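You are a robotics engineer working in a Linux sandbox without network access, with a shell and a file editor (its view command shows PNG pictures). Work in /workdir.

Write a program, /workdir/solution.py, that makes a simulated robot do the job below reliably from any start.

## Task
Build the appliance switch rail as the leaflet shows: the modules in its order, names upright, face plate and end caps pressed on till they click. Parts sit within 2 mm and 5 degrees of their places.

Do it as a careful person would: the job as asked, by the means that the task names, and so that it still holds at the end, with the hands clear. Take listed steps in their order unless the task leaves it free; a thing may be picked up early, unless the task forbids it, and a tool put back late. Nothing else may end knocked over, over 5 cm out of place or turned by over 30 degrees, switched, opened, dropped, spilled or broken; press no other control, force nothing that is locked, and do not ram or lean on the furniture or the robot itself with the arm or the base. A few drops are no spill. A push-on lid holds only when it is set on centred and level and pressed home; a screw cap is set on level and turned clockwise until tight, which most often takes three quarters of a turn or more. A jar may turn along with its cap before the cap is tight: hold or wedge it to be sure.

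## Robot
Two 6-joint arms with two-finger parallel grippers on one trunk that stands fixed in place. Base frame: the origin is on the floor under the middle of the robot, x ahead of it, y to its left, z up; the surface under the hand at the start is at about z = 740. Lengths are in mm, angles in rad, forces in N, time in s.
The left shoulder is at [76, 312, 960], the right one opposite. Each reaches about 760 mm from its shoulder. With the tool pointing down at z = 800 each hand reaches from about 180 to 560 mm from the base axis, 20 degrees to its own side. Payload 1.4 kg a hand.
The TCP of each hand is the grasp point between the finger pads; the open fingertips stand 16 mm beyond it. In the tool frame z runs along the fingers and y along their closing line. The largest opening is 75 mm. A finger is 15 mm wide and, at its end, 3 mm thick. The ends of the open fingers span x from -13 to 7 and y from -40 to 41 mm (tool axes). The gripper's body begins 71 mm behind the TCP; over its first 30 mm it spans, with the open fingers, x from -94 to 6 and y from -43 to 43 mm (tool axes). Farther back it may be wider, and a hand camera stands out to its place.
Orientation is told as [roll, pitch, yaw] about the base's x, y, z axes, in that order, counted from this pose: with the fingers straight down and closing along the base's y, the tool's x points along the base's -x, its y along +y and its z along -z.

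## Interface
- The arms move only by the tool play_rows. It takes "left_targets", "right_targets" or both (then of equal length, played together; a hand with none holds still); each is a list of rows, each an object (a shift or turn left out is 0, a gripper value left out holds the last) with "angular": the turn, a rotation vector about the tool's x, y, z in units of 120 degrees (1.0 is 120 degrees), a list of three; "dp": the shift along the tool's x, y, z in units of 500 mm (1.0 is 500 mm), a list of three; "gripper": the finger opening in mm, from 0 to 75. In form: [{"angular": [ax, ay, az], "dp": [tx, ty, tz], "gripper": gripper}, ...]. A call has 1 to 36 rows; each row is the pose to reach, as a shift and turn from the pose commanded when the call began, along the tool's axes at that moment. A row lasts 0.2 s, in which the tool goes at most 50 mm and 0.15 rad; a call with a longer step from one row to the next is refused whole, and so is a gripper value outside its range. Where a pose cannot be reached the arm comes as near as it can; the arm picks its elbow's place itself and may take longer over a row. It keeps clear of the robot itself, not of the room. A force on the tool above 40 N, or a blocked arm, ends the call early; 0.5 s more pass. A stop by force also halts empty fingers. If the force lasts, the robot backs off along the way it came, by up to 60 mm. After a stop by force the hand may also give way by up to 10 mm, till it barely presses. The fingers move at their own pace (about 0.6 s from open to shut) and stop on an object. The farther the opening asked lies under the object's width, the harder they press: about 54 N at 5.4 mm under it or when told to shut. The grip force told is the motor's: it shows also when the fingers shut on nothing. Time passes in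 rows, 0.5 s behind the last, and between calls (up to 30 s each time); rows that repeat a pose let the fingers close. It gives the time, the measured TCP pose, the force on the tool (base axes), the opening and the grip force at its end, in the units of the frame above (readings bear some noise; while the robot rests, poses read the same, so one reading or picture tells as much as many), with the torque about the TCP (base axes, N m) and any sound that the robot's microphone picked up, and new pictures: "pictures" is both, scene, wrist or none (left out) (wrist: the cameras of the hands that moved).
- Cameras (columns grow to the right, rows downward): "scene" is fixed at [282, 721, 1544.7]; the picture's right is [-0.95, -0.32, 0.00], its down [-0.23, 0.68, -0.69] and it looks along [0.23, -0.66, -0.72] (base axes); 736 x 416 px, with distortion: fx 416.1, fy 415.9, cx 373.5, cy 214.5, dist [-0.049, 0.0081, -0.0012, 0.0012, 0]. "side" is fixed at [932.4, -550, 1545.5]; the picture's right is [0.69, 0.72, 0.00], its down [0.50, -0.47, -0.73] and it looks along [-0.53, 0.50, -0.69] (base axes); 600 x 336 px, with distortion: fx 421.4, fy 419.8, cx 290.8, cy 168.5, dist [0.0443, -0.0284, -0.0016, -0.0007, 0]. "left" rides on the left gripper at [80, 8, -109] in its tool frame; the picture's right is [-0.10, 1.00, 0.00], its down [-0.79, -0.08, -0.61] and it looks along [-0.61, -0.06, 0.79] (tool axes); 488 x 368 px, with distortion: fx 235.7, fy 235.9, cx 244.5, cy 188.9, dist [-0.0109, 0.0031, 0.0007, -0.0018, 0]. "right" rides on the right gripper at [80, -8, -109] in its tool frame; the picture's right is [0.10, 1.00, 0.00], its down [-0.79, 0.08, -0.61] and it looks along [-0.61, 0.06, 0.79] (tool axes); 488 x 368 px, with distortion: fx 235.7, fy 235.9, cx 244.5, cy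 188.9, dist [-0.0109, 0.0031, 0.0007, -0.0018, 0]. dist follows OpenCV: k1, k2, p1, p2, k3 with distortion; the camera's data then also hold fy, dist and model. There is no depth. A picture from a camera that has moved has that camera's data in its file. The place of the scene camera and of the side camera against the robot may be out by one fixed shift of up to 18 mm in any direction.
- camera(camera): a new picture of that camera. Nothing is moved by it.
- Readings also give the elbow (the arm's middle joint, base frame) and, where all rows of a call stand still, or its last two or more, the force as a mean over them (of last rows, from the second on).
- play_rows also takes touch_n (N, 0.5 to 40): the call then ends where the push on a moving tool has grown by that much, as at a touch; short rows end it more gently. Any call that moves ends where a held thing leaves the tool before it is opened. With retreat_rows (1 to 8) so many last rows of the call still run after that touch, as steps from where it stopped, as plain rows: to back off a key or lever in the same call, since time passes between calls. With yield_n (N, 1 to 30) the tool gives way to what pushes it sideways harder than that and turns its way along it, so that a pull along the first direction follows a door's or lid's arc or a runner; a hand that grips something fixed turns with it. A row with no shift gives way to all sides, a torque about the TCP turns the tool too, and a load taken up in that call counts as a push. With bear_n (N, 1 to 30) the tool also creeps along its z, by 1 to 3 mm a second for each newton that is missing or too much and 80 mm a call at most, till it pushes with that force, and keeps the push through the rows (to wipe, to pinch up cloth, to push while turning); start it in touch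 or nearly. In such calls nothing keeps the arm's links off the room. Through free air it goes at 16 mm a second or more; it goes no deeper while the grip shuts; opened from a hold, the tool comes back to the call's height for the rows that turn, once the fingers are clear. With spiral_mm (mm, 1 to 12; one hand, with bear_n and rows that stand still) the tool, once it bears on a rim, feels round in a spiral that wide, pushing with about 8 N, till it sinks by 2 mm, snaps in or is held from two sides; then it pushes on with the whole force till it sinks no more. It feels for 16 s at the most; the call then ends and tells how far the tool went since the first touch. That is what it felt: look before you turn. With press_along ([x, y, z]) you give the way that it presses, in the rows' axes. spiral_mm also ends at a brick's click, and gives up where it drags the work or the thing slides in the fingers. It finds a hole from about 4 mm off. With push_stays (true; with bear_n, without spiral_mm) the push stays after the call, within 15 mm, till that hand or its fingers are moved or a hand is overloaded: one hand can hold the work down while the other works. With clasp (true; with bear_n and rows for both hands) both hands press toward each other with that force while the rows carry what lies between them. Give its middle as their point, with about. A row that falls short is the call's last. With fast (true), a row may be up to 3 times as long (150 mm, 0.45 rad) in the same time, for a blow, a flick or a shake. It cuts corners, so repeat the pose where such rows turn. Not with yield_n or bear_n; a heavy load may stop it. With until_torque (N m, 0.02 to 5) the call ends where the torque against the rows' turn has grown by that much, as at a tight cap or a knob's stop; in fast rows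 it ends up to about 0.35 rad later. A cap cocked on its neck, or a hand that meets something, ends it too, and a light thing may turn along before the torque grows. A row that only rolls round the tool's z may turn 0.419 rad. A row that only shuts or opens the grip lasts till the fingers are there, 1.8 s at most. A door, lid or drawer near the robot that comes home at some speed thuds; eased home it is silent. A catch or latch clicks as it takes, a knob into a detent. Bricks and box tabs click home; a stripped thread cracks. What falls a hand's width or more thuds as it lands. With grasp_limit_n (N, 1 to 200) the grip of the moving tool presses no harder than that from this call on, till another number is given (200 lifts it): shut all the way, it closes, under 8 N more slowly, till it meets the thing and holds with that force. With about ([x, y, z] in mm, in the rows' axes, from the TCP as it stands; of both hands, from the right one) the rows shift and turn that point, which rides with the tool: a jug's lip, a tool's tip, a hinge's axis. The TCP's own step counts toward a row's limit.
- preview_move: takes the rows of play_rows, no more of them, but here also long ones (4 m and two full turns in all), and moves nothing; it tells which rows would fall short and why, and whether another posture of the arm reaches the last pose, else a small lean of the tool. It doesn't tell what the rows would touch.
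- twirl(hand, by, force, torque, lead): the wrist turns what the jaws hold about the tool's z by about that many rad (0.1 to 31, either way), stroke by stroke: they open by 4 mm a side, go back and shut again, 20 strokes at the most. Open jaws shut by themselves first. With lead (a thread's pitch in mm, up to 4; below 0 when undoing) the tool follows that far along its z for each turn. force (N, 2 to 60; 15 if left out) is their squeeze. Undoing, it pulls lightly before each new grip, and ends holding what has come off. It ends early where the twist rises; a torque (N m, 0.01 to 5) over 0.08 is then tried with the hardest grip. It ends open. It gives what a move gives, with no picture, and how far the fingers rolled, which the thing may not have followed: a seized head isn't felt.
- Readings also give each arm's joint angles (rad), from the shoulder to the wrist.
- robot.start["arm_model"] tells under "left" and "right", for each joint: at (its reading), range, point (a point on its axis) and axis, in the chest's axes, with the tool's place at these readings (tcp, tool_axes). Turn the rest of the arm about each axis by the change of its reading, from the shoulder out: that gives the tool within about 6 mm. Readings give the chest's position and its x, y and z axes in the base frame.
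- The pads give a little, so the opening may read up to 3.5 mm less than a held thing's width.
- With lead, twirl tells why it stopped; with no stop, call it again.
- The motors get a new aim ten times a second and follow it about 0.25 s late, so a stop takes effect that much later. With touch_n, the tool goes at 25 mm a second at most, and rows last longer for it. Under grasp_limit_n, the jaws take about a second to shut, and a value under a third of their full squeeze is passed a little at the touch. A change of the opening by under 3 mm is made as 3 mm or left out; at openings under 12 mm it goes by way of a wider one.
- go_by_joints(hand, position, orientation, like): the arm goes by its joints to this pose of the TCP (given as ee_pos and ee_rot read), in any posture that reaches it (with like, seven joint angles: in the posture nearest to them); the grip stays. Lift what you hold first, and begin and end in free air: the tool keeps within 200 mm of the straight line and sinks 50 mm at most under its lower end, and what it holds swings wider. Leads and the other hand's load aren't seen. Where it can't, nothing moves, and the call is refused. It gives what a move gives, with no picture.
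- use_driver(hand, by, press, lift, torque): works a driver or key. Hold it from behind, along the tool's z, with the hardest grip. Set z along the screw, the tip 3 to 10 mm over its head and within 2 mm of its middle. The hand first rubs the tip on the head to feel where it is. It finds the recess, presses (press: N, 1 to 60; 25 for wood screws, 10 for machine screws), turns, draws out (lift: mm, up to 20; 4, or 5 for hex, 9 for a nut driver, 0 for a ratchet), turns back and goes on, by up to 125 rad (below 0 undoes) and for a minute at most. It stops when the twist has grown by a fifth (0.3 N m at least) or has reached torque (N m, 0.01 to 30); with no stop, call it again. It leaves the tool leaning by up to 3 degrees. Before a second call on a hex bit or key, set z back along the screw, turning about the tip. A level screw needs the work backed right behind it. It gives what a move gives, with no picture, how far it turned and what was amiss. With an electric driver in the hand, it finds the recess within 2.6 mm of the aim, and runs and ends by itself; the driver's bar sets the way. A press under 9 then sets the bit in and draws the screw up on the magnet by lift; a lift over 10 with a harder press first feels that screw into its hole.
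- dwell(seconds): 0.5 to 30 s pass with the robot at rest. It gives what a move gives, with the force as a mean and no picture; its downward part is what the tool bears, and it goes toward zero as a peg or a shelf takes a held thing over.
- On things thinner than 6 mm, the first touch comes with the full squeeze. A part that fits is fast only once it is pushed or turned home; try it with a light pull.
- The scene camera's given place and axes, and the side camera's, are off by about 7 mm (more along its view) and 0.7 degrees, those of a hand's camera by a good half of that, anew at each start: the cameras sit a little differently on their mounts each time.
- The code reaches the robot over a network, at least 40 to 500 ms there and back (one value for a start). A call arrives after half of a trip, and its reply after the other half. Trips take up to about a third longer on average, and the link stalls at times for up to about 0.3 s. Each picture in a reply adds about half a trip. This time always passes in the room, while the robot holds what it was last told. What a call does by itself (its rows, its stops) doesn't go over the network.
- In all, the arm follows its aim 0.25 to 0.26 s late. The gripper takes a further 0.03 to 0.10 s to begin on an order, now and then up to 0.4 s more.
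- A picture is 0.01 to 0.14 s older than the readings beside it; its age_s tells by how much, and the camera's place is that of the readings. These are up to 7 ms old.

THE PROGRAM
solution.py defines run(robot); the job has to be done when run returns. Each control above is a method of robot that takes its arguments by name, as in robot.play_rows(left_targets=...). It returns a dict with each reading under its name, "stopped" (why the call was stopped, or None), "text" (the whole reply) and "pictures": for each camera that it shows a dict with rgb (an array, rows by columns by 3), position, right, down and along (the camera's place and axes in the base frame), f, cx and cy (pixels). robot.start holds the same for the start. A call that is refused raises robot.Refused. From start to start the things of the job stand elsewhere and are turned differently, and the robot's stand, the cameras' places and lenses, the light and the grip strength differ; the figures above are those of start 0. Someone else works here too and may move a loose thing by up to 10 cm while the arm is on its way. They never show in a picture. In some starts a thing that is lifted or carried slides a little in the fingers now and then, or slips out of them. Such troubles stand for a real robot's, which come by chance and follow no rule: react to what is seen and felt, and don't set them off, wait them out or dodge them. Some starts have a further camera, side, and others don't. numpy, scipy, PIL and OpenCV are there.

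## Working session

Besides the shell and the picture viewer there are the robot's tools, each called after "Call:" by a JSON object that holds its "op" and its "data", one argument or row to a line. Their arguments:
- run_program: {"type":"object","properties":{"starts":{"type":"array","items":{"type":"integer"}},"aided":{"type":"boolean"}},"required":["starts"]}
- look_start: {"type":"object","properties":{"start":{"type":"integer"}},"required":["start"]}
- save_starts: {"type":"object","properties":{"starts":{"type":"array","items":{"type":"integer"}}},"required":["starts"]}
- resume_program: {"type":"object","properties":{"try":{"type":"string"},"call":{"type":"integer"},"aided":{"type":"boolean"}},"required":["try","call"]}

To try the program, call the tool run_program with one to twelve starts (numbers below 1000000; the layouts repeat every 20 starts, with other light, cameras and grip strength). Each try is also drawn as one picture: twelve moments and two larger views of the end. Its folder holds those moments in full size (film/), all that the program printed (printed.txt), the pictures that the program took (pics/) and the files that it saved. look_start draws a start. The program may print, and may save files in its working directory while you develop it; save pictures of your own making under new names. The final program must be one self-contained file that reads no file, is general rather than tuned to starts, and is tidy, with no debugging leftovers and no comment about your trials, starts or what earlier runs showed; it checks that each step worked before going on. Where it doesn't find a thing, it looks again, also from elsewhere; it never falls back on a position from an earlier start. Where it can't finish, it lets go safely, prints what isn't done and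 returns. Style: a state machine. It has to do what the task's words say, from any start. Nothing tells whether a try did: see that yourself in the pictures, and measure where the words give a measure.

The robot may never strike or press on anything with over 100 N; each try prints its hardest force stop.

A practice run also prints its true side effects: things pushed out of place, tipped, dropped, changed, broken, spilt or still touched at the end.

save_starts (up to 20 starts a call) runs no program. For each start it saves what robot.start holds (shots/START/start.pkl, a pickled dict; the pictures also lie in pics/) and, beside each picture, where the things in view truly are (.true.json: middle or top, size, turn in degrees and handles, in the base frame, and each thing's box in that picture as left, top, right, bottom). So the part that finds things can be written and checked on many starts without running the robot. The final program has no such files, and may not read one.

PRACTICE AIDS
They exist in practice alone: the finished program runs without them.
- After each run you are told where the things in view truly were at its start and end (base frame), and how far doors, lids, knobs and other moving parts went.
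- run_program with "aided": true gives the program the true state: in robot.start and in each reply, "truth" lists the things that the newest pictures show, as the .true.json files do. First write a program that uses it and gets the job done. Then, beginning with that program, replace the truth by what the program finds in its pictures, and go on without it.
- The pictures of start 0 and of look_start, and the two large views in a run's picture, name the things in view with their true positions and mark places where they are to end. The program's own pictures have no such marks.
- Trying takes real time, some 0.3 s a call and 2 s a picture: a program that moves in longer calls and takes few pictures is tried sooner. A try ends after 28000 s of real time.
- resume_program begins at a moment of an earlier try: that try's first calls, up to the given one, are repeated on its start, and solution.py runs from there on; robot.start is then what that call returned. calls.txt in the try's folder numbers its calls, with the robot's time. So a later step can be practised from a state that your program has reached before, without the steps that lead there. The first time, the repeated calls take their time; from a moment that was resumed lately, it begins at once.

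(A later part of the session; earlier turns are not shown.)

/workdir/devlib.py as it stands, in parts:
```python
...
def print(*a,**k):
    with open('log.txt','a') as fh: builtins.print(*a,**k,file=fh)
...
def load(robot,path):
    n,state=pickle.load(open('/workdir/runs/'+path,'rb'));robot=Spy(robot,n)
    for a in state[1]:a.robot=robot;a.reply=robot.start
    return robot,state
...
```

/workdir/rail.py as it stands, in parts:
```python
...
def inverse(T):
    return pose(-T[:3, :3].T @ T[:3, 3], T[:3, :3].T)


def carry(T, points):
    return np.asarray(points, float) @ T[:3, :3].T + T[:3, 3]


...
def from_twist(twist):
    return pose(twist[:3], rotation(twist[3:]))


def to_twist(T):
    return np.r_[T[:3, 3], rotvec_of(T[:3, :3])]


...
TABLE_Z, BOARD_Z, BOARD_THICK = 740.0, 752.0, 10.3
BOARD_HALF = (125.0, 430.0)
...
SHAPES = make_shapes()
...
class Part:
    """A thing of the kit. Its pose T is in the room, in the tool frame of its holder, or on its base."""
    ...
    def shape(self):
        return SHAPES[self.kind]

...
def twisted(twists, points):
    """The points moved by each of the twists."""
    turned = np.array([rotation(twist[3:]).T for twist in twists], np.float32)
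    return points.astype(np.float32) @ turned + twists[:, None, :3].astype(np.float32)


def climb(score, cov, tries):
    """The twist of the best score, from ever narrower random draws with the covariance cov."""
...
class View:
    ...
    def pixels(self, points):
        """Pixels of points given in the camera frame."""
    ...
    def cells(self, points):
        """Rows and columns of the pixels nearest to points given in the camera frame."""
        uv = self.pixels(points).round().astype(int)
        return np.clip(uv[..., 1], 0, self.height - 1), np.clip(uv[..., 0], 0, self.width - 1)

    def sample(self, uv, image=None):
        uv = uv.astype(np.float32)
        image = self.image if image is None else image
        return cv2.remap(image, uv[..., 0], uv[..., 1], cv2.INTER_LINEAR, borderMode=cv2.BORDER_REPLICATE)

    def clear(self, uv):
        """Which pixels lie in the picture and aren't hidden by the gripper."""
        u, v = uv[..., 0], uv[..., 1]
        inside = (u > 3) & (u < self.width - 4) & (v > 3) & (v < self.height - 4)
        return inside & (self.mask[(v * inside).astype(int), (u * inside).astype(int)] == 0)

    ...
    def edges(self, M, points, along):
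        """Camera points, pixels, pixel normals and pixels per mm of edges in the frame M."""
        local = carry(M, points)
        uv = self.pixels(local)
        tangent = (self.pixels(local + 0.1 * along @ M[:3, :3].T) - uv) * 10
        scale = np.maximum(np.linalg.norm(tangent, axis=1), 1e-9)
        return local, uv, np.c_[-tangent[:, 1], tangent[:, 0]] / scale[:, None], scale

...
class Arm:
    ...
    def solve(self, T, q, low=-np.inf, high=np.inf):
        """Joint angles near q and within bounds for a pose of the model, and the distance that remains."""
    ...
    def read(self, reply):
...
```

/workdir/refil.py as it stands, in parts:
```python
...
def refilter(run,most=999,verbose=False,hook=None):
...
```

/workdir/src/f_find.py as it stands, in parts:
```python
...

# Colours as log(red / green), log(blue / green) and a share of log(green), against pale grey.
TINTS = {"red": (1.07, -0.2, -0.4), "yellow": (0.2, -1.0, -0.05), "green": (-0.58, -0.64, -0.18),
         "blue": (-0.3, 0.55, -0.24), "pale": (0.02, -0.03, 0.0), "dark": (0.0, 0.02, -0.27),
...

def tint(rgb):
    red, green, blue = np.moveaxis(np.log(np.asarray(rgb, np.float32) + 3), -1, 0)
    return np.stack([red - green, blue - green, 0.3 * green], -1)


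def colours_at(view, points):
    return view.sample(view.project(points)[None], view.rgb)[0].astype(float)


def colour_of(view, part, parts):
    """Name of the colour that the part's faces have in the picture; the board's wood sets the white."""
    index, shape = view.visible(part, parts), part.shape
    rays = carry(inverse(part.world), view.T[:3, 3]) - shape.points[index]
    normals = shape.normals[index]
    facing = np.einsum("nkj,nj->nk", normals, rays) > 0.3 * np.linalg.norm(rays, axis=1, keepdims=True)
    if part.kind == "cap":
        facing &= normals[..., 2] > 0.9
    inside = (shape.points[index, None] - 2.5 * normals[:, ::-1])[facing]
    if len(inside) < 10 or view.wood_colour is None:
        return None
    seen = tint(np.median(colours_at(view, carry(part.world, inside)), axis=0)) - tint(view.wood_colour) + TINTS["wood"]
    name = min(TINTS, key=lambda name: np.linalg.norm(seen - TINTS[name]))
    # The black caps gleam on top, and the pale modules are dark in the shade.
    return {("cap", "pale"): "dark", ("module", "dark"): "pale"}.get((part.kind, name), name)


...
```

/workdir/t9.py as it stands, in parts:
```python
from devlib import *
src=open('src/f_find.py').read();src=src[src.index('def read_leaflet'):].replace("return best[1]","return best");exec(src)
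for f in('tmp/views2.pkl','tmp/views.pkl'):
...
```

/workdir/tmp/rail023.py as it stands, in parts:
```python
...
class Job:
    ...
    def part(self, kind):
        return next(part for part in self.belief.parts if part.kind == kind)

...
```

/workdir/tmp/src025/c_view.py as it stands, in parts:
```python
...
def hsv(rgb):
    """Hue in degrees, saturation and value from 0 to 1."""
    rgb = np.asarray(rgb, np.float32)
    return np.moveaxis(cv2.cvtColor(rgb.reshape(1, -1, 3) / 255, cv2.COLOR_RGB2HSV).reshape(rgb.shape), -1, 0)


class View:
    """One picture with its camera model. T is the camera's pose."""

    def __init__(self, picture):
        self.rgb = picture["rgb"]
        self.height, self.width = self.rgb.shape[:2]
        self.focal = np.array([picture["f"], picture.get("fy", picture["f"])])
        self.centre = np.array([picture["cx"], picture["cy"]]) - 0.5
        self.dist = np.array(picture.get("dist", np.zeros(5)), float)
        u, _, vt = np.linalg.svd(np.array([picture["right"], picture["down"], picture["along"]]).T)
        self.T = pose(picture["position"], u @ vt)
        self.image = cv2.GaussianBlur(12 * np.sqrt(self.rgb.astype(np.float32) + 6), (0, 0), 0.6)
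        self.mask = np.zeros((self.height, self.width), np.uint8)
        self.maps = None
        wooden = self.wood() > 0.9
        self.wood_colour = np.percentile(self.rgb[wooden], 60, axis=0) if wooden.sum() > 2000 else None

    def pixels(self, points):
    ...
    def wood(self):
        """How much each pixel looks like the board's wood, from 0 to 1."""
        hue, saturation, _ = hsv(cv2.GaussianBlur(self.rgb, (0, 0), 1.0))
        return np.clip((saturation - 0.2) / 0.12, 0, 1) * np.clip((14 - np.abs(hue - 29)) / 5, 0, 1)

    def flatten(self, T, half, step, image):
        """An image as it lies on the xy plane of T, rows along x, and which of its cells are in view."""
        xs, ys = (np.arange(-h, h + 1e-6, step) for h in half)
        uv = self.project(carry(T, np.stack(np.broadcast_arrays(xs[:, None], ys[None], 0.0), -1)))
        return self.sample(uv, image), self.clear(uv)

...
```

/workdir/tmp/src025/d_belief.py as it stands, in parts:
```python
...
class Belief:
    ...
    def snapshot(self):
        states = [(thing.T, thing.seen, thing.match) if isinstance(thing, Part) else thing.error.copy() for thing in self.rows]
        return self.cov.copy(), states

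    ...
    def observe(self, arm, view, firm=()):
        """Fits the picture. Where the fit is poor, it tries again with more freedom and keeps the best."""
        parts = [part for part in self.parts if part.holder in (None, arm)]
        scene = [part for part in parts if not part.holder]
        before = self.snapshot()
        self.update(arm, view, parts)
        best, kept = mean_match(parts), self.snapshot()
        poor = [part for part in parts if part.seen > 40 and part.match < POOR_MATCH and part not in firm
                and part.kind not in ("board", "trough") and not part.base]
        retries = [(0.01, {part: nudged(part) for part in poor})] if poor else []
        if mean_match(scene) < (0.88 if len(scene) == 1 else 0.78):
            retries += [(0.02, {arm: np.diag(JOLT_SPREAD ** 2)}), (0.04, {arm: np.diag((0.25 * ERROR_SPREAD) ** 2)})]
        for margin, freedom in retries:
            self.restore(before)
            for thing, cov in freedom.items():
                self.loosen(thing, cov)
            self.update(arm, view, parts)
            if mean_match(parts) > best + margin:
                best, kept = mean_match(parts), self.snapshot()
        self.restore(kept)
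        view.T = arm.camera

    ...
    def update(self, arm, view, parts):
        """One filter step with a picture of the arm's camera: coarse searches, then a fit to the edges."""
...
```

```bash
cd /workdir && cat sv4.py; wc -w tmp/rl.txt; cat mksv.py | head -40; cat sv2.py | head -50
```

```text
"""repeatability of the survey lock: several seeds, camera poses in the board frame"""
import sys
from refil import *
for run in sys.argv[2:]:
    res=[];sc=[]
    for seed in range(int(sys.argv[1])):
        rail.RANDOM=np.random.default_rng(seed);V=[]
        out=refilter(run,6,False,lambda n,job,v,parts:V.append(inverse(job.board.T)@v.T));res.append(V);sc.append([o['score'] for o in out])
    sc=np.array(sc);best=sc.argmax(0)
    # displacement of the point that the camera looks at
    def at(T):return T[:3,3]-T[:3,2]*T[2,3]/T[2,2]
    d=np.array([[np.linalg.norm(at(res[s][k])-at(res[best[k]][k])) for k in range(6)] for s in range(len(res))])
    print(run,'max dev',d.max(0),'n>3',(d>3).sum(0),'score min',np.round(sc.min(0)*100),'max',np.round(sc.max(0)*100),flush=True)
42 tmp/rl.txt
"""stores the survey views of runs, with filtered camera poses"""
import sys,glob,copy,json
from refil import *
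for run in sys.argv[1:]:
    V=[];st={}
    def hook(n,job,v,parts):
        w=copy.copy(v);w.maps=None;V.append(w);st['board']=job.board.T
    refilter(run,6,False,hook)
    pickle.dump((st['board'],V),open(f'tmp/sv_{run}.pkl','wb'))
import glob,pickle,numpy as np,collections
np.set_printoptions(precision=2,suppress=True,linewidth=200)
WANT={'fuse':'pale','cap':'dark'}
best=collections.defaultdict(list);false=[]
for f in sorted(glob.glob('tmp/svc_*')):
    C=pickle.load(open(f,'rb'));b={}
    for c in C:
        c['multi']=np.mean([o[2] for o in c['others']]) if c['others'] else c['match']
        if c['true']:
            want=WANT.get(c['true'][:-1],c['true'])
            if c['colour']==want:b.setdefault(c['true'],[]).append(c)
        elif c['colour'] in(('dark',) if c['kind']=='cap' else('pale','red','green','blue','yellow')):
            near=[n for n,t in {'red':(493,-225),'fuse1':(493,250),'blue':(568,415),'fuse2':(493,380),'yellow':(493,315),'fuse3':(568,-325),'green':(493,-160),'fuse4':(493,-290),'capL':(493,445),'capR':(493,-355)}.items() if np.linalg.norm(c['xy']-t)<35]
            false.append((c['match'],c['multi'],f[8:-4],c['kind'],c['colour'],c['xy'].round(),near,len(c['others'])))
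    for n in 'red blue green yellow fuse1 fuse2 fuse3 fuse4 capL capR'.split():
        best[n].append((max([c['match'] for c in b.get(n,[])],default=0),max([c['multi'] for c in b.get(n,[])],default=0),len({c['vi'] for c in b.get(n,[])})))
for n,v in best.items():
    v=np.array(v);print(n,np.sort(v[:,0])[:6],np.sort(v[:,1])[:6],np.bincount(v[:,2].astype(int)))
for kind in('module','cap'):
    F=[x for x in false if x[3]==kind and not any((kind=='cap')==n.startswith('cap') for n in x[6])]
    print(kind,len(F))
    for x in sorted(F,key=lambda x:-x[0])[:10]:print('  %.2f %.2f'%x[:2],*x[2:])
    print()
    for x in sorted(F,key=lambda x:-x[1])[:6]:print('  %.2f %.2f'%x[:2],*x[2:])
```

View /workdir/runs/025_start421/pics/005_right.png

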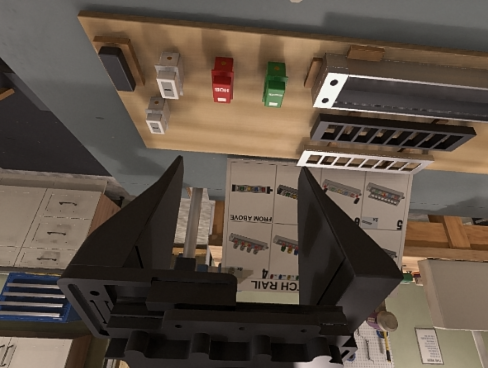

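```bash
cd /workdir && python - <<'EOF'
def sub(p,a,b):
    s=open(p).read();assert s.count(a)==1,(p,a,s.count(a));open(p,'w').write(s.replace(a,b))
sub('src/c_view.py','''        self.maps = None
        wooden = self.wood() > 0.9
        self.wood_colour = np.percentile(self.rgb[wooden], 60, axis=0) if wooden.sum() > 2000 else None
''','''        self.maps = self.wood_tint = None
''')
sub('src/c_view.py','''class View:
''','''def tint(rgb):
    """A colour as log(red / green), log(blue / green) and a share of log(green)."""
    red, green, blue = np.moveaxis(np.log(np.asarray(rgb, np.float32) + 3), -1, 0)
    return np.stack([red - green, blue - green, 0.3 * green], -1)


class View:
''')
sub('src/c_view.py','''        hue, saturation, _ = hsv(cv2.GaussianBlur(self.rgb, (0, 0), 1.0))
        return np.clip((saturation - 0.2) / 0.12, 0, 1) * np.clip((14 - np.abs(hue - 29)) / 5, 0, 1)
''','''        rgb = cv2.GaussianBlur(self.rgb, (0, 0), 1.0)
        hue, saturation, _ = hsv(rgb)
        wood = np.clip((saturation - 0.2) / 0.12, 0, 1) * np.clip((14 - np.abs(hue - 29)) / 5, 0, 1)
        if self.wood_tint is None:
            return wood
        paper_to_wood = np.array([0.2, -0.24, 0])
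        paleness = (self.wood_tint - tint(rgb)) @ paper_to_wood / (paper_to_wood @ paper_to_wood)
        return wood * np.clip((0.45 - paleness) / 0.3, 0, 1)

    def gauge_light(self, board):
        """Notes the tint that the board's wood has in this picture."""
        (rgb, shown), (wood, _) = (self.flatten(board.T, np.subtract(BOARD_HALF, 20), 3.0, image) for image in (self.rgb, self.wood()))
        bare = shown & (wood > 0.9)
        self.wood_tint = tint(np.percentile(rgb[bare], 60, axis=0)) if bare.sum() > 200 else None
''')
sub('src/f_find.py','''# Colours as log(red / green), log(blue / green) and a share of log(green), against pale grey.
''','''# Tints against pale grey.
''')
sub('src/f_find.py','''def tint(rgb):
    red, green, blue = np.moveaxis(np.log(np.asarray(rgb, np.float32) + 3), -1, 0)
    return np.stack([red - green, blue - green, 0.3 * green], -1)


''','')
sub('src/f_find.py','view.wood_colour is None','view.wood_tint is None')
sub('src/f_find.py','- tint(view.wood_colour) +','- view.wood_tint +')
sub('src/d_belief.py','''        before = self.snapshot()
        self.update(arm, view, parts)
''','''        before = self.snapshot()
        view.gauge_light(next(part for part in parts if part.kind == "board"))
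        self.update(arm, view, parts)
''')
EOF
./build.sh; cat refil.py | head -60; cat sv1.py
```

```text
"""re-runs the filter of rail.py on recorded events. usage: refil.py run [max looks] [-v]"""
import sys,pickle,os,time,numpy as np,cv2
import importlib.util
code=os.environ.get('CODE','rail.py')
spec=importlib.util.spec_from_file_location('rail',code);rail=importlib.util.module_from_spec(spec);sys.modules['rail']=rail;spec.loader.exec_module(rail)
from rail import *
np.set_printoptions(precision=1,suppress=True,linewidth=200)
def tw(T):
    t=to_twist(T);return np.r_[t[:3],np.degrees(t[3:])]
def events(run):
    out=[];fh=open(f'runs/{run}/events.pkl','rb')
    while True:
        try:out.append(pickle.load(fh))
        except EOFError:return out
def refilter(run,most=999,verbose=False,hook=None):
    class R:start=pickle.load(open(f'runs/{run}/start.pkl','rb'))
    job=Job(R);B=job.belief;arms={a.side:a for a in job.arms};P={};out=[]
    rail.home_in=rail.back_off=lambda *a,**k:None
    Arm.grip=lambda *a,**k:None;look=Arm.look
    def setarm(st):
        a=arms[st[0]];a.q,a.slack,a.load,a.opening=st[1:];a.locate();job.arm=a;return a
    E=events(run);fresh=False
    if int(run[:3])<=23:
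        L=[k for k,e in enumerate(E) if e[0]=='look'];k=L[5]+1
        while E[k][0]=='enter' and E[k][1]=='discover':k+=1
        E.insert(k,E[L[4]])
    for k,e in enumerate(E):
        if e[0]=='enter':
            _,who,uid,kind,colour,T,cov,st,grasp,fy=e
            if who=='anchor':job.board=P[uid]=Part('board',T);B.anchor(job.board,job.arms,14,1.2)
            elif who in('discover','pick'):
                if uid in P:P[uid].T=T
                else:P[uid]=Part(kind,T,colour)
                B.enter(P[uid],cov);fresh=who=='discover'
            elif who=='forget':
                p=P[uid]
                if p.holder:p.T,p.holder.held,p.holder=p.world,None,None
                B.forget(p)
            elif who=='take':
                a=setarm(st);g=type('G',(),dict(T=grasp[0],tip=grasp[1],width=a.opening+1,opening=0));take(a,P[uid],g)
            elif who=='let_go':
                a=setarm(st);p=P[uid];Arm.look=lambda *a,**k:None
                if fy is None:let_go(a,0,T)
                else:
                    job.steps=[Step(kind,colour,fy)];job.plan=Plan(0,p,type('G',(),dict(opening=0)));job.release();B.attach(p,job.trough,job.steps[0].place)
                Arm.look=look
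        elif e[0]=='loosen':
            _,who,uid,cov=e
            if who=='bring':B.loosen(P[uid],in_grip(P[uid],0.1,0.8,0.2,1.2))
            if who=='recover':B.loosen(P[uid],in_grip(P[uid],0.3,2.0,0.5,4.0))
        else:
            if fresh and int(run[:3])>23:B.observe(a,v)
            fresh=False
            _,n,st,pic,touching,step=e;a=setarm(st)
            def snap():
                v=View(dict(pic,rgb=cv2.imdecode(pic['rgb'],1),right=X,down=Y,along=Z,position=0*X))
                v.hide_gripper(finger_outlines(a.side,a.opening),a.mount);v.T=a.camera;return v
            a.snap=snap;before=a.tool.copy();t=time.process_time();v=a.look(touching=touching);t=time.process_time()-t
            parts=[p for p in B.parts if p.holder in(None,a)];st_=[p for p in parts if not p.holder and p.seen]
            score=np.average([p.match for p in st_],weights=[np.sqrt(p.seen) for p in st_]) if st_ else 1
import sys,glob,pickle
from rail import *
TRUE={'red':(493,-225),'fuse1':(493,250),'blue':(568,415),'fuse2':(493,380),'yellow':(493,315),'fuse3':(568,-325),'green':(493,-160),'fuse4':(493,-290),'capL':(493,445),'capR':(493,-355)}
for f in sys.argv[1:]:
    BT,V=pickle.load(open(f,'rb'));out=[]
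    longs=[Part(k,BT@shift(x-568,0,z)) for k,x,z in(('trough',484,0),('grid',571,8),('plate',656,8))]
    for kind,h in(('module',0),('cap',2)):
        for vi,v in enumerate(V):
            for p in candidates(v,kind,np.eye(4),BT@shift(z=h),np.add(BOARD_HALF,10),longs,1.5 if h else .3):
                loc=(inverse(BT)@p.T);xy=loc[:2,3]+(568,45)
                t=[n for n,c in TRUE.items() if np.linalg.norm(xy-c)<5 and (kind=='cap')==n.startswith('cap') and abs(heading(loc))<12]
                others=[]
                for vj,w in enumerate(V):
                    q=Part(kind,p.T.copy());n=len(w.visible(q,longs+[q]))
                    if n>=.25*len(q.shape.points):
                        m=fit_part(w,q,longs+[q],.3);others.append((vj,n,m,colour_of(w,q,longs+[q]),gap(p.T,q.T)[0]))
                out.append(dict(kind=kind,vi=vi,xy=xy,true=t[0] if t else None,match=p.match,colour=p.colour,others=others,T=p.T))
    pickle.dump(out,open(f.replace('sv_','svc_'),'wb'))
```

```bash
cd /workdir && R=($(cat tmp/rl.txt)); (python sv4.py 4 ${R[@]:0:21} > tmp/a.txt 2>&1 &) ; python sv4.py 4 ${R[@]:21} > tmp/b.txt 2>&1; sleep 15; cat tmp/a.txt tmp/b.txt | awk '{print}' | grep -v "n>3 \[0 0 0 0 0 0\]"; cat tmp/a.txt tmp/b.txt | wc -l; grep 421 tmp/?.txt
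```

```text
019_start101 max dev [ 0.   0.   0.  35.4 30.9 34.1] n>3 [0 0 0 1 1 1] score min [98. 98. 95. 87. 77. 87.] max [98. 98. 95. 96. 99. 96.]
019_start102 max dev [ 0.   0.   0.  50.9 27.2 35.5] n>3 [0 0 0 1 1 1] score min [95. 99. 96. 87. 77. 89.] max [95. 99. 97. 94. 98. 96.]
024_start401 max dev [ 0.1  0.   0.  38.5 40.2 33.9] n>3 [0 0 0 3 3 3] score min [96. 94. 98. 84. 88. 73.] max [96. 95. 98. 95. 95. 98.]
024_start410 max dev [12.8 12.9  7.2  0.4  0.2  0.3] n>3 [1 1 1 0 0 0] score min [73. 80. 93. 96. 95. 96.] max [85. 93. 95. 97. 95. 96.]
025_start415 max dev [3.2 2.7 5.7 0.5 0.3 0.2] n>3 [1 0 1 0 0 0] score min [92. 89. 95. 93. 91. 93.] max [99. 96. 99. 93. 92. 93.]
025_start419 max dev [40.1 36.8 56.   0.2  0.   0.5] n>3 [1 1 1 0 0 0] score min [85. 85. 72. 96. 95. 98.] max [99. 95. 98. 96. 96. 98.]
025_start421 max dev [0.1 0.  0.  0.  0.  5.5] n>3 [0 0 0 0 0 3] score min [97. 96. 99. 83. 90. 78.] max [97. 96. 99. 83. 91. 81.]
42
tmp/b.txt:025_start421 max dev [0.1 0.  0.  0.  0.  5.5] n>3 [0 0 0 0 0 3] score min [97. 96. 99. 83. 90. 78.] max [97. 96. 99. 83. 91. 81.]
```

```bash
cd /workdir && cat > wm.py <<'EOF'
from refil import *
rows=[]
for run,k in [('025_start421',3),('024_start401',3),('019_start102',3),('025_start419',0)]:
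    V=[];st={}
    refilter(run,k+1,False,lambda n,job,v,parts:V.append(v));v=V[k]
    w=v.wood();t=v.wood_tint;v.wood_tint=None;w0=v.wood();print(run,np.round(t*100))
    g=lambda a:np.repeat((a*255).astype(np.uint8)[...,None],3,2)
    rows.append(np.hstack([v.rgb[...,::-1],g(w0),g(w)])[:250])
cv2.imwrite('tmp/wm.jpg',np.vstack(rows))
EOF
python wm.py
```

```text
025_start421 [ 28. -33. 149.]
024_start401 [ 23. -34. 145.]
019_start102 [ 22. -30. 151.]
025_start419 [ 17. -23. 137.]
```

View /workdir/tmp/wm.jpg

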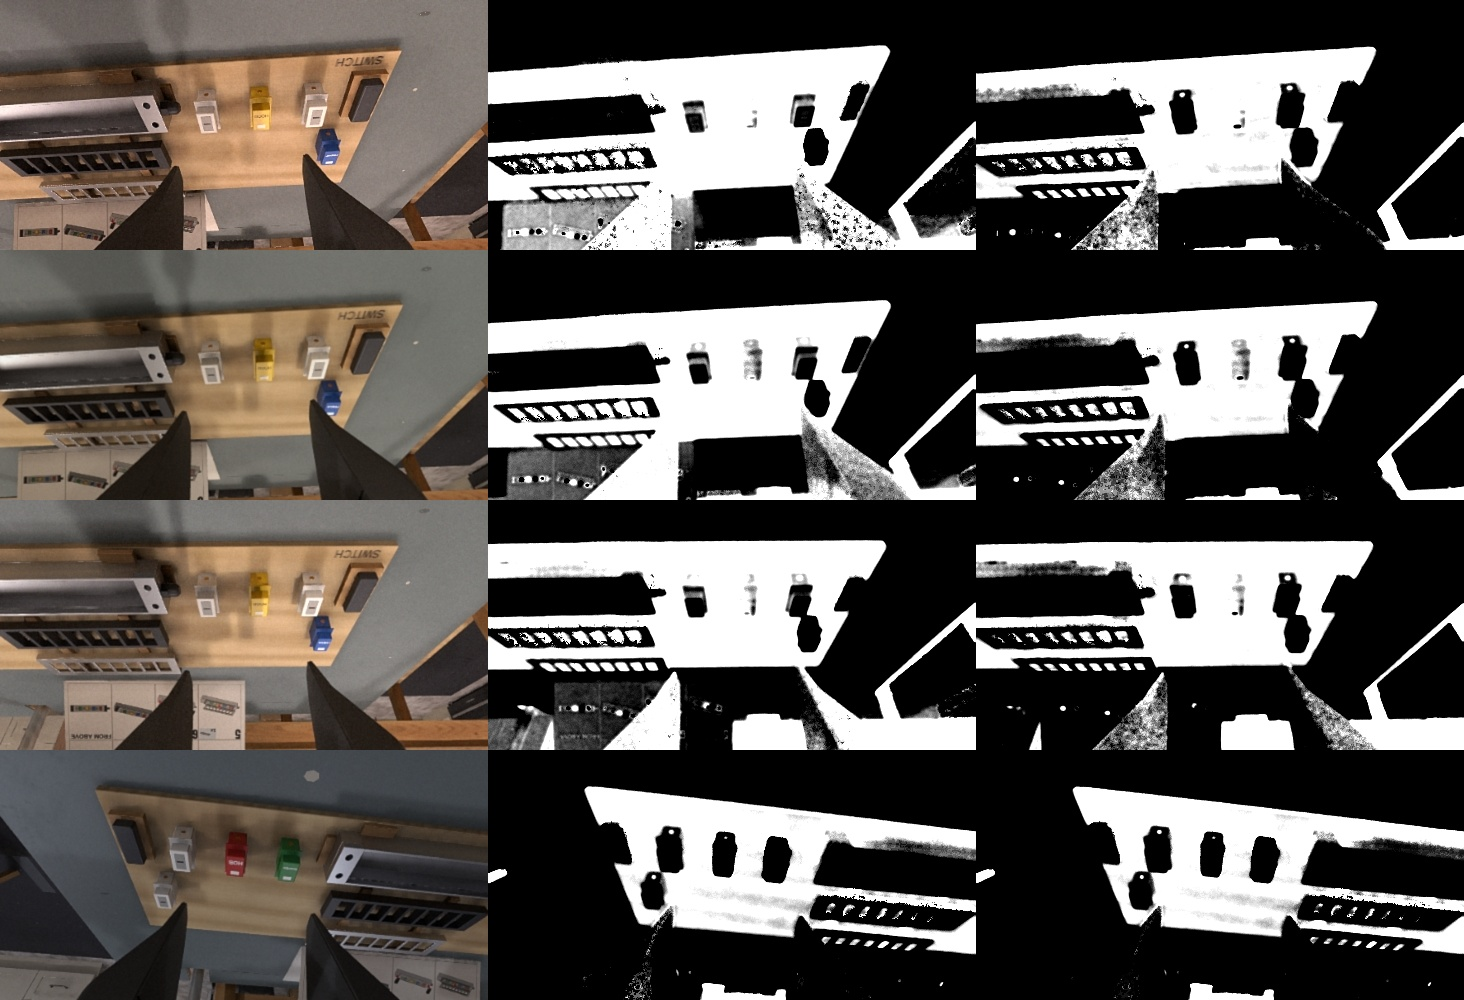

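```bash
cd /workdir && cat > wb0.py <<'EOF'
"""bench data for search_wood: prior pose, cov and the best fitted camera pose of the first view of each arm"""
from refil import *
import copy
orig=View.search_wood
for run in sys.argv[2:]:
    best={};data={}
    for seed in range(5):
        rail.RANDOM=np.random.default_rng(seed);calls=[];k=[0]
        def sw(self,board,cov,tries):
            if k[0] in(0,3) and k[0] not in data:
                w=copy.copy(self);w.maps=None;data[k[0]]=dict(view=w,board=board.T.copy(),cov=cov.copy())
            if seed%2:t=self.wood_tint;self.wood_tint=None
            r=orig(self,board,cov*(1.5 if seed==3 else 1),tries*2)
            if seed%2:self.wood_tint=t
            return r
        View.search_wood=sw
        def hook(n,job,v,parts):
            if k[0] in(0,3) and job.board.match>best.get(k[0],(0,))[0]:best[k[0]]=(job.board.match,inverse(job.board.T)@v.T)
            k[0]+=1
        refilter(run,4,False,hook)
        if min(b[0] for b in best.values())>.93 and seed>0:break
    for j in data:data[j].update(match=best[j][0],true=best[j][1],run=run,k=j)
    with open(sys.argv[1],'ab') as fh:pickle.dump(list(data.values()),fh)
    print(run,[round(b[0],2) for b in best.values()],flush=True)
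EOF
rm -f tmp/wbA.pkl tmp/wbB.pkl; R=($(cat tmp/rl.txt)); (python wb0.py tmp/wbA.pkl ${R[@]:0:21} > tmp/a.txt 2>&1 &) ; python wb0.py tmp/wbB.pkl ${R[@]:21} > tmp/b.txt 2>&1; sleep 10; cat tmp/a.txt tmp/b.txt | grep -E "0\.[0-8]|0\.9[,\]12]|Err"; cat tmp/a.txt tmp/b.txt | wc -l
```

```text
024_start410 [np.float64(0.85), np.float64(0.97)]
42
```

```bash
cd /workdir && cat > wb1.py <<'EOF'
import pickle,sys,time
import rail
from rail import *
np.set_printoptions(precision=2,suppress=True,linewidth=200)
D=[]
for f in('tmp/wbA.pkl','tmp/wbB.pkl'):
    fh=open(f,'rb')
    while True:
        try:D+=pickle.load(fh)
        except EOFError:break
def scorer(v,board,bands,blur=1.5,rel=True,stride=2):
    M = inverse(v.T) @ board.T
    top = np.flatnonzero((board.shape.points[:, 2] == 0) & (carry(M, board.shape.points)[:, 2] > 60))[::stride]
    points, outward = board.shape.points[top], board.shape.normals[top, 1]
    near = ((inverse(M)[:3, 3] - points) * outward).sum(1) > 0
    band=np.resize(bands,len(points))[:,None]
    inner, outer = carry(M, points - band * outward), carry(M, points + band * outward - np.outer(near, BOARD_THICK * Z))
    t=v.wood_tint
    if not rel:v.wood_tint=None
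    wood = np.where(v.mask > 0, 0.4, cv2.GaussianBlur(v.wood(), (0, 0), blur));v.wood_tint=t
    wood[[0, -1]] = wood[:, [0, -1]] = 0.4
    return lambda twists: (wood[v.cells(twisted(twists, inner))] - wood[v.cells(twisted(twists, outer))]).mean(1)
def dev(d,tw):
    v=d['view'];B=SHAPES['board'];P=B.points[B.points[:,2]==0]
    a=v.pixels(carry(inverse(d['true']),P));ok=v.clear(a)&(carry(inverse(d['true']),P)[:,2]>60)
    b=v.pixels(carry(from_twist(tw)@inverse(v.T)@d['board'],P))
    return np.percentile(np.linalg.norm(a-b,axis=1)[ok],90)
if __name__=='__main__':
  for d in D:
    v=d['view'];board=Part('board',d['board']);s=scorer(v,board,[5]);true=to_twist(inverse(d['true'])@inverse(d['board'])@v.T)
    out=[]
    for seed in range(3):
        rail.RANDOM=np.random.default_rng(seed);tw=climb(s,d['cov'],6000);out.append((dev(d,tw),s(tw[None])[0],tw@np.linalg.solve(d['cov'],tw)))
    out=np.array(out)
    if out[:,0].max()>8:print(d['run'],d['k'],'true score %.3f maha %.1f'%(s(true[None])[0],true@np.linalg.solve(d['cov'],true)),'dev',out[:,0],'score',out[:,1],'maha',out[:,2])
EOF
time python wb1.py
```

```text
019_start100 0 true score 0.381 maha 2.3 dev [3.6  4.77 8.88] score [0.39 0.39 0.41] maha [0.79 2.66 1.91]
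019_start100 3 true score 0.394 maha 0.2 dev [ 2.53 14.05  6.66] score [0.39 0.41 0.4 ] maha [0.58 6.47 2.35]
019_start101 0 true score 0.377 maha 2.3 dev [10.96 10.58  3.55] score [0.4  0.4  0.39] maha [4.56 4.63 2.75]
019_start101 3 true score 0.379 maha 5.8 dev [ 2.51 12.49 19.91] score [0.38 0.4  0.37] maha [ 3.6  10.06  3.6 ]
019_start102 0 true score 0.391 maha 0.7 dev [ 5.66  5.48 10.06] score [0.4  0.41 0.41] maha [0.7  1.27 2.03]
019_start102 3 true score 0.366 maha 2.5 dev [ 8.15 24.55  2.16] score [0.38 0.38 0.38] maha [5.46 7.12 2.02]
019_start103 0 true score 0.398 maha 3.7 dev [11.04  3.6   9.36] score [0.43 0.42 0.43] maha [6.43 4.76 5.21]
019_start103 3 true score 0.369 maha 0.5 dev [ 6.87 16.12  4.45] score [0.39 0.4  0.38] maha [1.21 9.13 1.14]
019_start104 0 true score 0.385 maha 1.3 dev [10.56 13.83  7.9 ] score [0.41 0.41 0.41] maha [3.57 5.57 2.82]
019_start104 3 true score 0.370 maha 0.9 dev [5.44 9.69 5.31] score [0.39 0.4  0.39] maha [1.3  4.95 1.76]
019_start113 0 true score 0.407 maha 3.0 dev [8.84 7.83 7.24] score [0.44 0.43 0.43] maha [4.54 5.88 3.81]
023_start307 3 true score 0.369 maha 0.9 dev [9.42 6.21 9.43] score [0.39 0.39 0.39] maha [3.52 1.67 3.22]
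023_start308 3 true score 0.386 maha 1.0 dev [3.96 2.87 9.15] score [0.4  0.41 0.41] maha [1.04 1.07 4.31]
023_start309 3 true score 0.390 maha 2.3 dev [ 5.46  6.02 11.76] score [0.41 0.41 0.41] maha [1.41 1.26 5.84]
023_start310 3 true score 0.373 maha 1.4 dev [14.15  6.41  5.81] score [0.41 0.39 0.4 ] maha [6.76 1.71 2.31]
023_start311 0 true score 0.386 maha 1.3 dev [ 4.38  5.09 10.59] score [0.4 0.4 0.4] maha [1.54 2.   3.83]
023_start312 0 true score 0.373 maha 0.3 dev [ 9.67 10.04  2.27] score [0.39 0.4  0.39] maha [2.22 4.13 0.27]
023_start312 3 true score 0.384 maha 8.3 dev [25.13 24.61  8.46] score [0.36 0.35 0.38] maha [2.22 1.75 6.36]
023_start314 0 true score 0.369 maha 1.5 dev [ 4.01 22.46  6.49] score [0.38 0.37 0.39] maha [1.43 6.42 2.43]
023_start315 0 true score 0.376 maha 2.3 dev [13.18  2.76  7.24] score [0.4 0.4 0.4] maha [8.5  3.44 3.  ]
023_start316 0 true score 0.387 maha 1.6 dev [13.66  6.03  3.74] score [0.39 0.4  0.4 ] maha [6.72 1.53 1.4 ]
023_start316 3 true score 0.385 maha 0.5 dev [ 2.12  4.1  11.82] score [0.39 0.4  0.39] maha [0.74 1.46 4.35]
023_start317 0 true score 0.382 maha 1.6 dev [12.4   2.27 18.58] score [0.39 0.4  0.37] maha [2.19 2.38 3.95]
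023_start318 3 true score 0.401 maha 5.2 dev [10.65  6.62  6.4 ] score [0.41 0.41 0.41] maha [5.54 4.19 5.31]
023_start319 0 true score 0.362 maha 1.5 dev [20.23 11.16  8.46] score [0.37 0.38 0.38] maha [3.64 2.79 2.5 ]
023_start319 3 true score 0.384 maha 1.7 dev [11.47  5.37  7.62] score [0.38 0.39 0.39] maha [5.06 1.91 3.52]
024_start400 0 true score 0.380 maha 2.8 dev [14.05 23.05  5.32] score [0.4  0.41 0.39] maha [ 6.58 12.17  2.69]
024_start401 3 true score 0.361 maha 6.6 dev [29.57 14.55  4.09] score [0.38 0.37 0.37] maha [ 5.64 10.22  6.81]
024_start402 0 true score 0.352 maha 4.0 dev [18.    6.74  8.07] score [0.38 0.38 0.38] maha [10.91  5.37  5.45]
024_start402 3 true score 0.375 maha 2.1 dev [7.46 9.98 9.58] score [0.39 0.39 0.37] maha [3.18 4.52 2.84]
024_start403 0 true score 0.406 maha 5.0 dev [ 4.09 14.41 10.36] score [0.44 0.42 0.44] maha [7.15 7.07 7.23]
024_start404 0 true score 0.390 maha 1.5 dev [ 8.3   2.87 10.59] score [0.41 0.42 0.42] maha [2.99 2.42 3.29]
024_start404 3 true score 0.395 maha 1.4 dev [15.82  3.49  3.07] score [0.42 0.4  0.4 ] maha [10.07  1.31  1.47]
024_start405 0 true score 0.399 maha 4.3 dev [ 4.84  9.25 13.86] score [0.42 0.42 0.42] maha [2.82 5.77 6.13]
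024_start406 3 true score 0.397 maha 0.9 dev [12.72  6.12  5.4 ] score [0.42 0.41 0.41] maha [4.54 1.37 0.85]
024_start409 0 true score 0.380 maha 1.4 dev [12.34  9.71  2.19] score [0.38 0.4  0.39] maha [4.83 7.47 0.98]
024_start409 3 true score 0.377 maha 1.2 dev [5.55 7.06 9.15] score [0.38 0.38 0.39] maha [1.69 1.6  2.12]
024_start410 0 true score 0.401 maha 6.4 dev [20.24 16.78  7.05] score [0.39 0.4  0.41] maha [5.24 3.2  3.73]
024_start410 3 true score 0.370 maha 2.8 dev [10.67  4.1  12.46] score [0.39 0.38 0.39] maha [4.92 1.84 5.57]
024_start411 0 true score 0.384 maha 3.5 dev [12.23 26.63 13.34] score [0.41 0.39 0.42] maha [6.27 5.36 5.08]
024_start411 3 true score 0.385 maha 1.5 dev [ 4.83 10.31 16.77] score [0.41 0.41 0.41] maha [2.48 2.11 7.78]
025_start412 0 true score 0.389 maha 6.0 dev [ 9.91 29.06  6.62] score [0.41 0.39 0.41] maha [5.33 8.   3.04]
025_start413 0 true score 0.410 maha 5.2 dev [ 6.49 16.07 14.14] score [0.41 0.41 0.39] maha [3.48 7.4  4.65]
025_start413 3 true score 0.382 maha 3.5 dev [10.08  9.62  5.39] score [0.4  0.4  0.39] maha [6.05 5.36 2.54]
025_start414 0 true score 0.376 maha 1.1 dev [8.35 7.45 5.03] score [0.39 0.38 0.39] maha [1.   0.96 1.51]
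025_start414 3 true score 0.383 maha 0.7 dev [ 8.09 11.75  4.55] score [0.4 0.4 0.4] maha [3.38 3.89 1.05]
025_start415 0 true score 0.376 maha 5.2 dev [7.87 8.92 6.01] score [0.37 0.38 0.39] maha [5.2  9.76 5.34]
025_start415 3 true score 0.420 maha 1.6 dev [ 2.51 11.14  2.61] score [0.41 0.41 0.42] maha [1.08 2.32 2.8 ]
025_start416 0 true score 0.400 maha 6.6 dev [13.57 25.5  13.9 ] score [0.42 0.38 0.4 ] maha [16.41  3.91  4.96]
025_start416 3 true score 0.368 maha 1.0 dev [ 4.06 10.11  8.14] score [0.39 0.39 0.38] maha [1.72 3.44 2.69]
025_start417 0 true score 0.350 maha 1.5 dev [ 5.41 10.97 13.31] score [0.36 0.38 0.38] maha [1.24 3.34 5.67]
025_start417 3 true score 0.385 maha 0.6 dev [8.62 5.53 3.19] score [0.38 0.39 0.39] maha [1.4  2.42 1.21]
025_start418 0 true score 0.366 maha 2.2 dev [5.32 9.27 7.5 ] score [0.38 0.39 0.38] maha [3.15 4.38 2.85]
025_start418 3 true score 0.383 maha 4.4 dev [10.33  7.94  9.33] score [0.4  0.38 0.4 ] maha [8.4  3.96 4.56]
025_start419 0 true score 0.361 maha 3.8 dev [ 3.06 26.89  6.61] score [0.38 0.36 0.38] maha [2.84 1.86 3.25]
025_start419 3 true score 0.384 maha 0.8 dev [ 7.66 11.07  5.47] score [0.39 0.4  0.39] maha [2.29 5.39 1.55]
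025_start420 0 true score 0.402 maha 0.8 dev [ 7.97 11.15 10.54] score [0.42 0.43 0.43] maha [2.51 3.56 4.  ]
025_start420 3 true score 0.390 maha 1.2 dev [7.6  6.46 9.01] score [0.4  0.4  0.41] maha [2.27 2.85 3.57]
025_start421 0 true score 0.396 maha 1.1 dev [16.34  8.64  8.29] score [0.41 0.4  0.39] maha [8.89 1.74 0.83]
025_start421 3 true score 0.359 maha 8.3 dev [28.34 30.9  23.73] score [0.38 0.38 0.37] maha [ 9.63 11.04  3.38]
025_start422 0 true score 0.374 maha 0.4 dev [13.99 12.16 10.35] score [0.4  0.39 0.39] maha [4.22 2.15 1.29]
025_start422 3 true score 0.366 maha 2.8 dev [5.79 8.16 4.01] score [0.37 0.38 0.37] maha [3.35 7.22 3.55]
025_start423 0 true score 0.394 maha 6.5 dev [ 6.98 11.91  4.8 ] score [0.4  0.42 0.41] maha [3.69 8.17 4.73]
025_start423 3 true score 0.381 maha 0.4 dev [8.02 5.82 4.24] score [0.4  0.39 0.39] maha [4.63 1.45 0.47]
real	1m11.156s
user	1m2.713s
sys	0m8.559s
```

```bash
cd /workdir && cat > wb2.py <<'EOF'
from wb1 import *
def scorer2(v,board,c=.3,rel=True,sp=6,gain=200,ramp=8):
    t=v.wood_tint
    if not rel:v.wood_tint=None
    uv = np.argwhere(v.mask[::sp, ::sp] == 0)[:, ::-1] * sp
    worth = v.sample(uv[None], cv2.GaussianBlur(v.wood(), (0, 0), 2.0))[0] - c;v.wood_tint=t
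    rays = np.c_[(uv - v.centre) / v.focal, np.ones(len(uv))].astype(np.float32)
    M = inverse(v.T) @ board.T
    def inset(twists,rays):
        E=np.array([inverse(from_twist(t)@M) for t in twists],np.float32)
        d=E[:,:3,:3]@rays.T;dz=np.maximum(-d[:,2],1e-3);x,y=d[:,0]/dz,d[:,1]/dz
        return np.maximum(*(np.minimum(BOARD_HALF[0]-np.abs(E[:,0,3:]+x*(E[:,2,3:]+h)),BOARD_HALF[1]-np.abs(E[:,1,3:]+y*(E[:,2,3:]+h))) for h in(0,BOARD_THICK)))
    near=np.abs(inset(np.zeros((1,6)),rays)[0]+20)<120
    rays,worth=rays[near],worth[near].astype(np.float32)
    return lambda tw:np.clip(inset(tw,rays)/ramp,-.5,.5)@worth/gain
if __name__=='__main__':
  for kw,tries in eval(sys.argv[1]):
    out=[];t=time.process_time()
    for d in D:
        v=d['view'];board=Part('board',d['board']);s=scorer2(v,board,**kw)
        for seed in range(2):
            rail.RANDOM=np.random.default_rng(seed);out.append((dev(d,climb(s,d['cov'],tries)),d['run'],d['k']))
    a=np.array([o[0] for o in out]);print(kw,tries,np.percentile(a,[50,90,97,100]),'t %.2f'%((time.process_time()-t)/len(out)),[(round(float(o[0])),o[1][9:],o[2]) for o in sorted(out)[-4:]],flush=True)
EOF
(python wb2.py "[({},1500),(dict(rel=False),1500)]" > tmp/a.txt 2>&1 &); python wb2.py "[(dict(c=.2),1500),(dict(c=.4),1500)]"; sleep 5; cat tmp/a.txt
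```

```text
{'c': 0.2} 1500 [ 7.58 15.37 19.98 29.98] t 0.22 [(22, '104', 3), (24, '416', 0), (26, '417', 3), (30, '410', 0)]
{'c': 0.4} 1500 [ 7.46 13.47 16.26 20.67] t 0.22 [(17, '401', 3), (18, '319', 0), (19, '421', 3), (21, '318', 0)]
{} 1500 [ 6.52 12.59 15.19 17.35] t 0.21 [(16, '418', 0), (16, '310', 0), (16, '308', 0), (17, '101', 3)]
{'rel': False} 1500 [ 8.05 17.29 29.71 43.15] t 0.21 [(34, '416', 0), (42, '417', 0), (42, '417', 0), (43, '421', 3)]
```

```bash
cd /workdir && cat > wb3.py <<'EOF'
from wb1 import *
from scipy.optimize import minimize
def dev(d,tw):
    v=d['view'];B=SHAPES['board'];top=B.points[:,2]==0;P=B.points[top]
    L,a,n,_=v.edges(inverse(d['true']),P,B.along[top]);ok=v.clear(a)&(L[:,2]>60)
    b=v.pixels(carry(from_twist(tw)@inverse(v.T)@d['board'],P))
    return np.abs(((a-b)*n).sum(1))[ok].max()
def search(v,board,cov,c=.3,rel=True,sp=4,gain=3,ramps=(25,6)):
    t=v.wood_tint
    if not rel:v.wood_tint=None
    uv = np.argwhere(v.mask[::sp, ::sp] == 0)[:, ::-1] * sp
    worth = v.sample(uv[None], cv2.GaussianBlur(v.wood(), (0, 0), 2.0))[0] - c;v.wood_tint=t
    rays = np.c_[(uv - v.centre) / v.focal, np.ones(len(uv))]
    M = inverse(v.T) @ board.T;root=np.linalg.cholesky(cov+1e-10*np.eye(6))
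    def cost(z,ramp):
        E=inverse(from_twist(root@z)@M);d=rays@E[:3,:3].T;s=d[:,:2]/np.maximum(-d[:,2:],1e-3)
        inset=np.maximum(*((BOARD_HALF-np.abs(E[:2,3]+s*(E[2,3]+h))).min(1) for h in(0,BOARD_THICK)))
        return z@z-np.tanh(inset/ramp)@worth/gain
    z=np.zeros(6)
    for ramp in ramps:z=minimize(cost,z,args=(ramp,),method='L-BFGS-B',options=dict(maxiter=30)).x
    return root@z
if __name__=='__main__':
  for kw in eval(sys.argv[1]):
    out=[];t=time.process_time()
    for d in D:
        v=d['view'];board=Part('board',d['board'])
        out.append((dev(d,climb(scorer(v,board,[5],rel=False),d['cov'],6000) if kw=='old' else search(v,board,d['cov'],**kw)),d['run'],d['k']))
    a=np.array([o[0] for o in out]);print(kw,np.percentile(a,[50,90,97,100]),'t %.2f'%((time.process_time()-t)/len(out)),[(round(float(o[0])),o[1][9:],o[2]) for o in sorted(out)[-4:]],flush=True)
EOF
export OMP_NUM_THREADS=1 OPENBLAS_NUM_THREADS=1; (python wb3.py "['old',{},dict(rel=False)]" > tmp/a.txt 2>&1 &); python wb3.py "[dict(c=.2),dict(c=.4),dict(ramps=(15,3),gain=1)]"; sleep 5; cat tmp/a.txt
```

```text
{'c': 0.2} [2.69 4.09 5.56 7.8 ] t 0.36 [(5, '409', 0), (6, '422', 0), (6, '418', 3), (8, '417', 0)]
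{'c': 0.4} [2.94 3.79 4.54 5.05] t 0.37 [(4, '417', 0), (5, '412', 0), (5, '416', 0), (5, '410', 0)]
{'ramps': (15, 3), 'gain': 1} [1.43 1.96 2.11 2.89] t 0.37 [(2, '418', 3), (2, '422', 0), (2, '410', 0), (3, '417', 0)]
old [ 3.88  8.45 10.28 13.16] t 0.28 [(10, '311', 0), (11, '410', 0), (13, '312', 3), (13, '409', 0)]
{} [1.68 2.83 3.5  5.33] t 0.35 [(3, '412', 0), (4, '422', 0), (4, '418', 3), (5, '417', 0)]
{'rel': False} [  2.68   4.18   6.77 129.25] t 0.35 [(6, '422', 0), (7, '421', 3), (88, '315', 3), (129, '417', 0)]
```

```bash
cd /workdir && cat > wb4.py <<'EOF'
from wb3 import *
import copy
for kw in eval(sys.argv[1]):
    out=[];rng=np.random.default_rng(1)
    for d in D:
      for rep in range(2):
        d=dict(d);v=d['view']=copy.copy(d['view']);board=Part('board',d['board'])
        e=np.linalg.cholesky(d['cov']+1e-10*np.eye(6))@rng.standard_normal(6)*1.3
        v.T=d['board']@d['true']@from_twist(e);v.wood_tint=None;v.gauge_light(board)
        out.append((dev(d,search(v,board,d['cov'],**kw)),d['run'],d['k'],dev(d,np.zeros(6))))
    a=np.array([o[0] for o in out]);print(kw,np.percentile(a,[50,90,97,100]),[(round(float(o[0])),o[1][9:],o[2],round(o[3])) for o in sorted(out)[-4:]],np.percentile([o[3] for o in out],[50,90,100]),flush=True)
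EOF
export OMP_NUM_THREADS=1 OPENBLAS_NUM_THREADS=1; (python wb4.py "[dict(ramps=(15,3),gain=1)]" > tmp/a.txt 2>&1 &); python wb4.py "[dict(ramps=(30,10,3),gain=1)]"; sleep 1; cat tmp/a.txt
```

```text
{'ramps': (30, 10, 3), 'gain': 1} [  1.86   3.03  82.83 285.13] [(225, '113', 3, 100), (265, '101', 0, 107), (265, '411', 0, 145), (285, '312', 0, 120)] [ 55.77 106.46 318.39]
{'ramps': (15, 3), 'gain': 1} [  1.85   2.93   4.82 265.2 ] [(176, '113', 0, 119), (218, '113', 3, 100), (264, '312', 0, 120), (265, '411', 0, 145)] [ 55.77 106.46 318.39]
```

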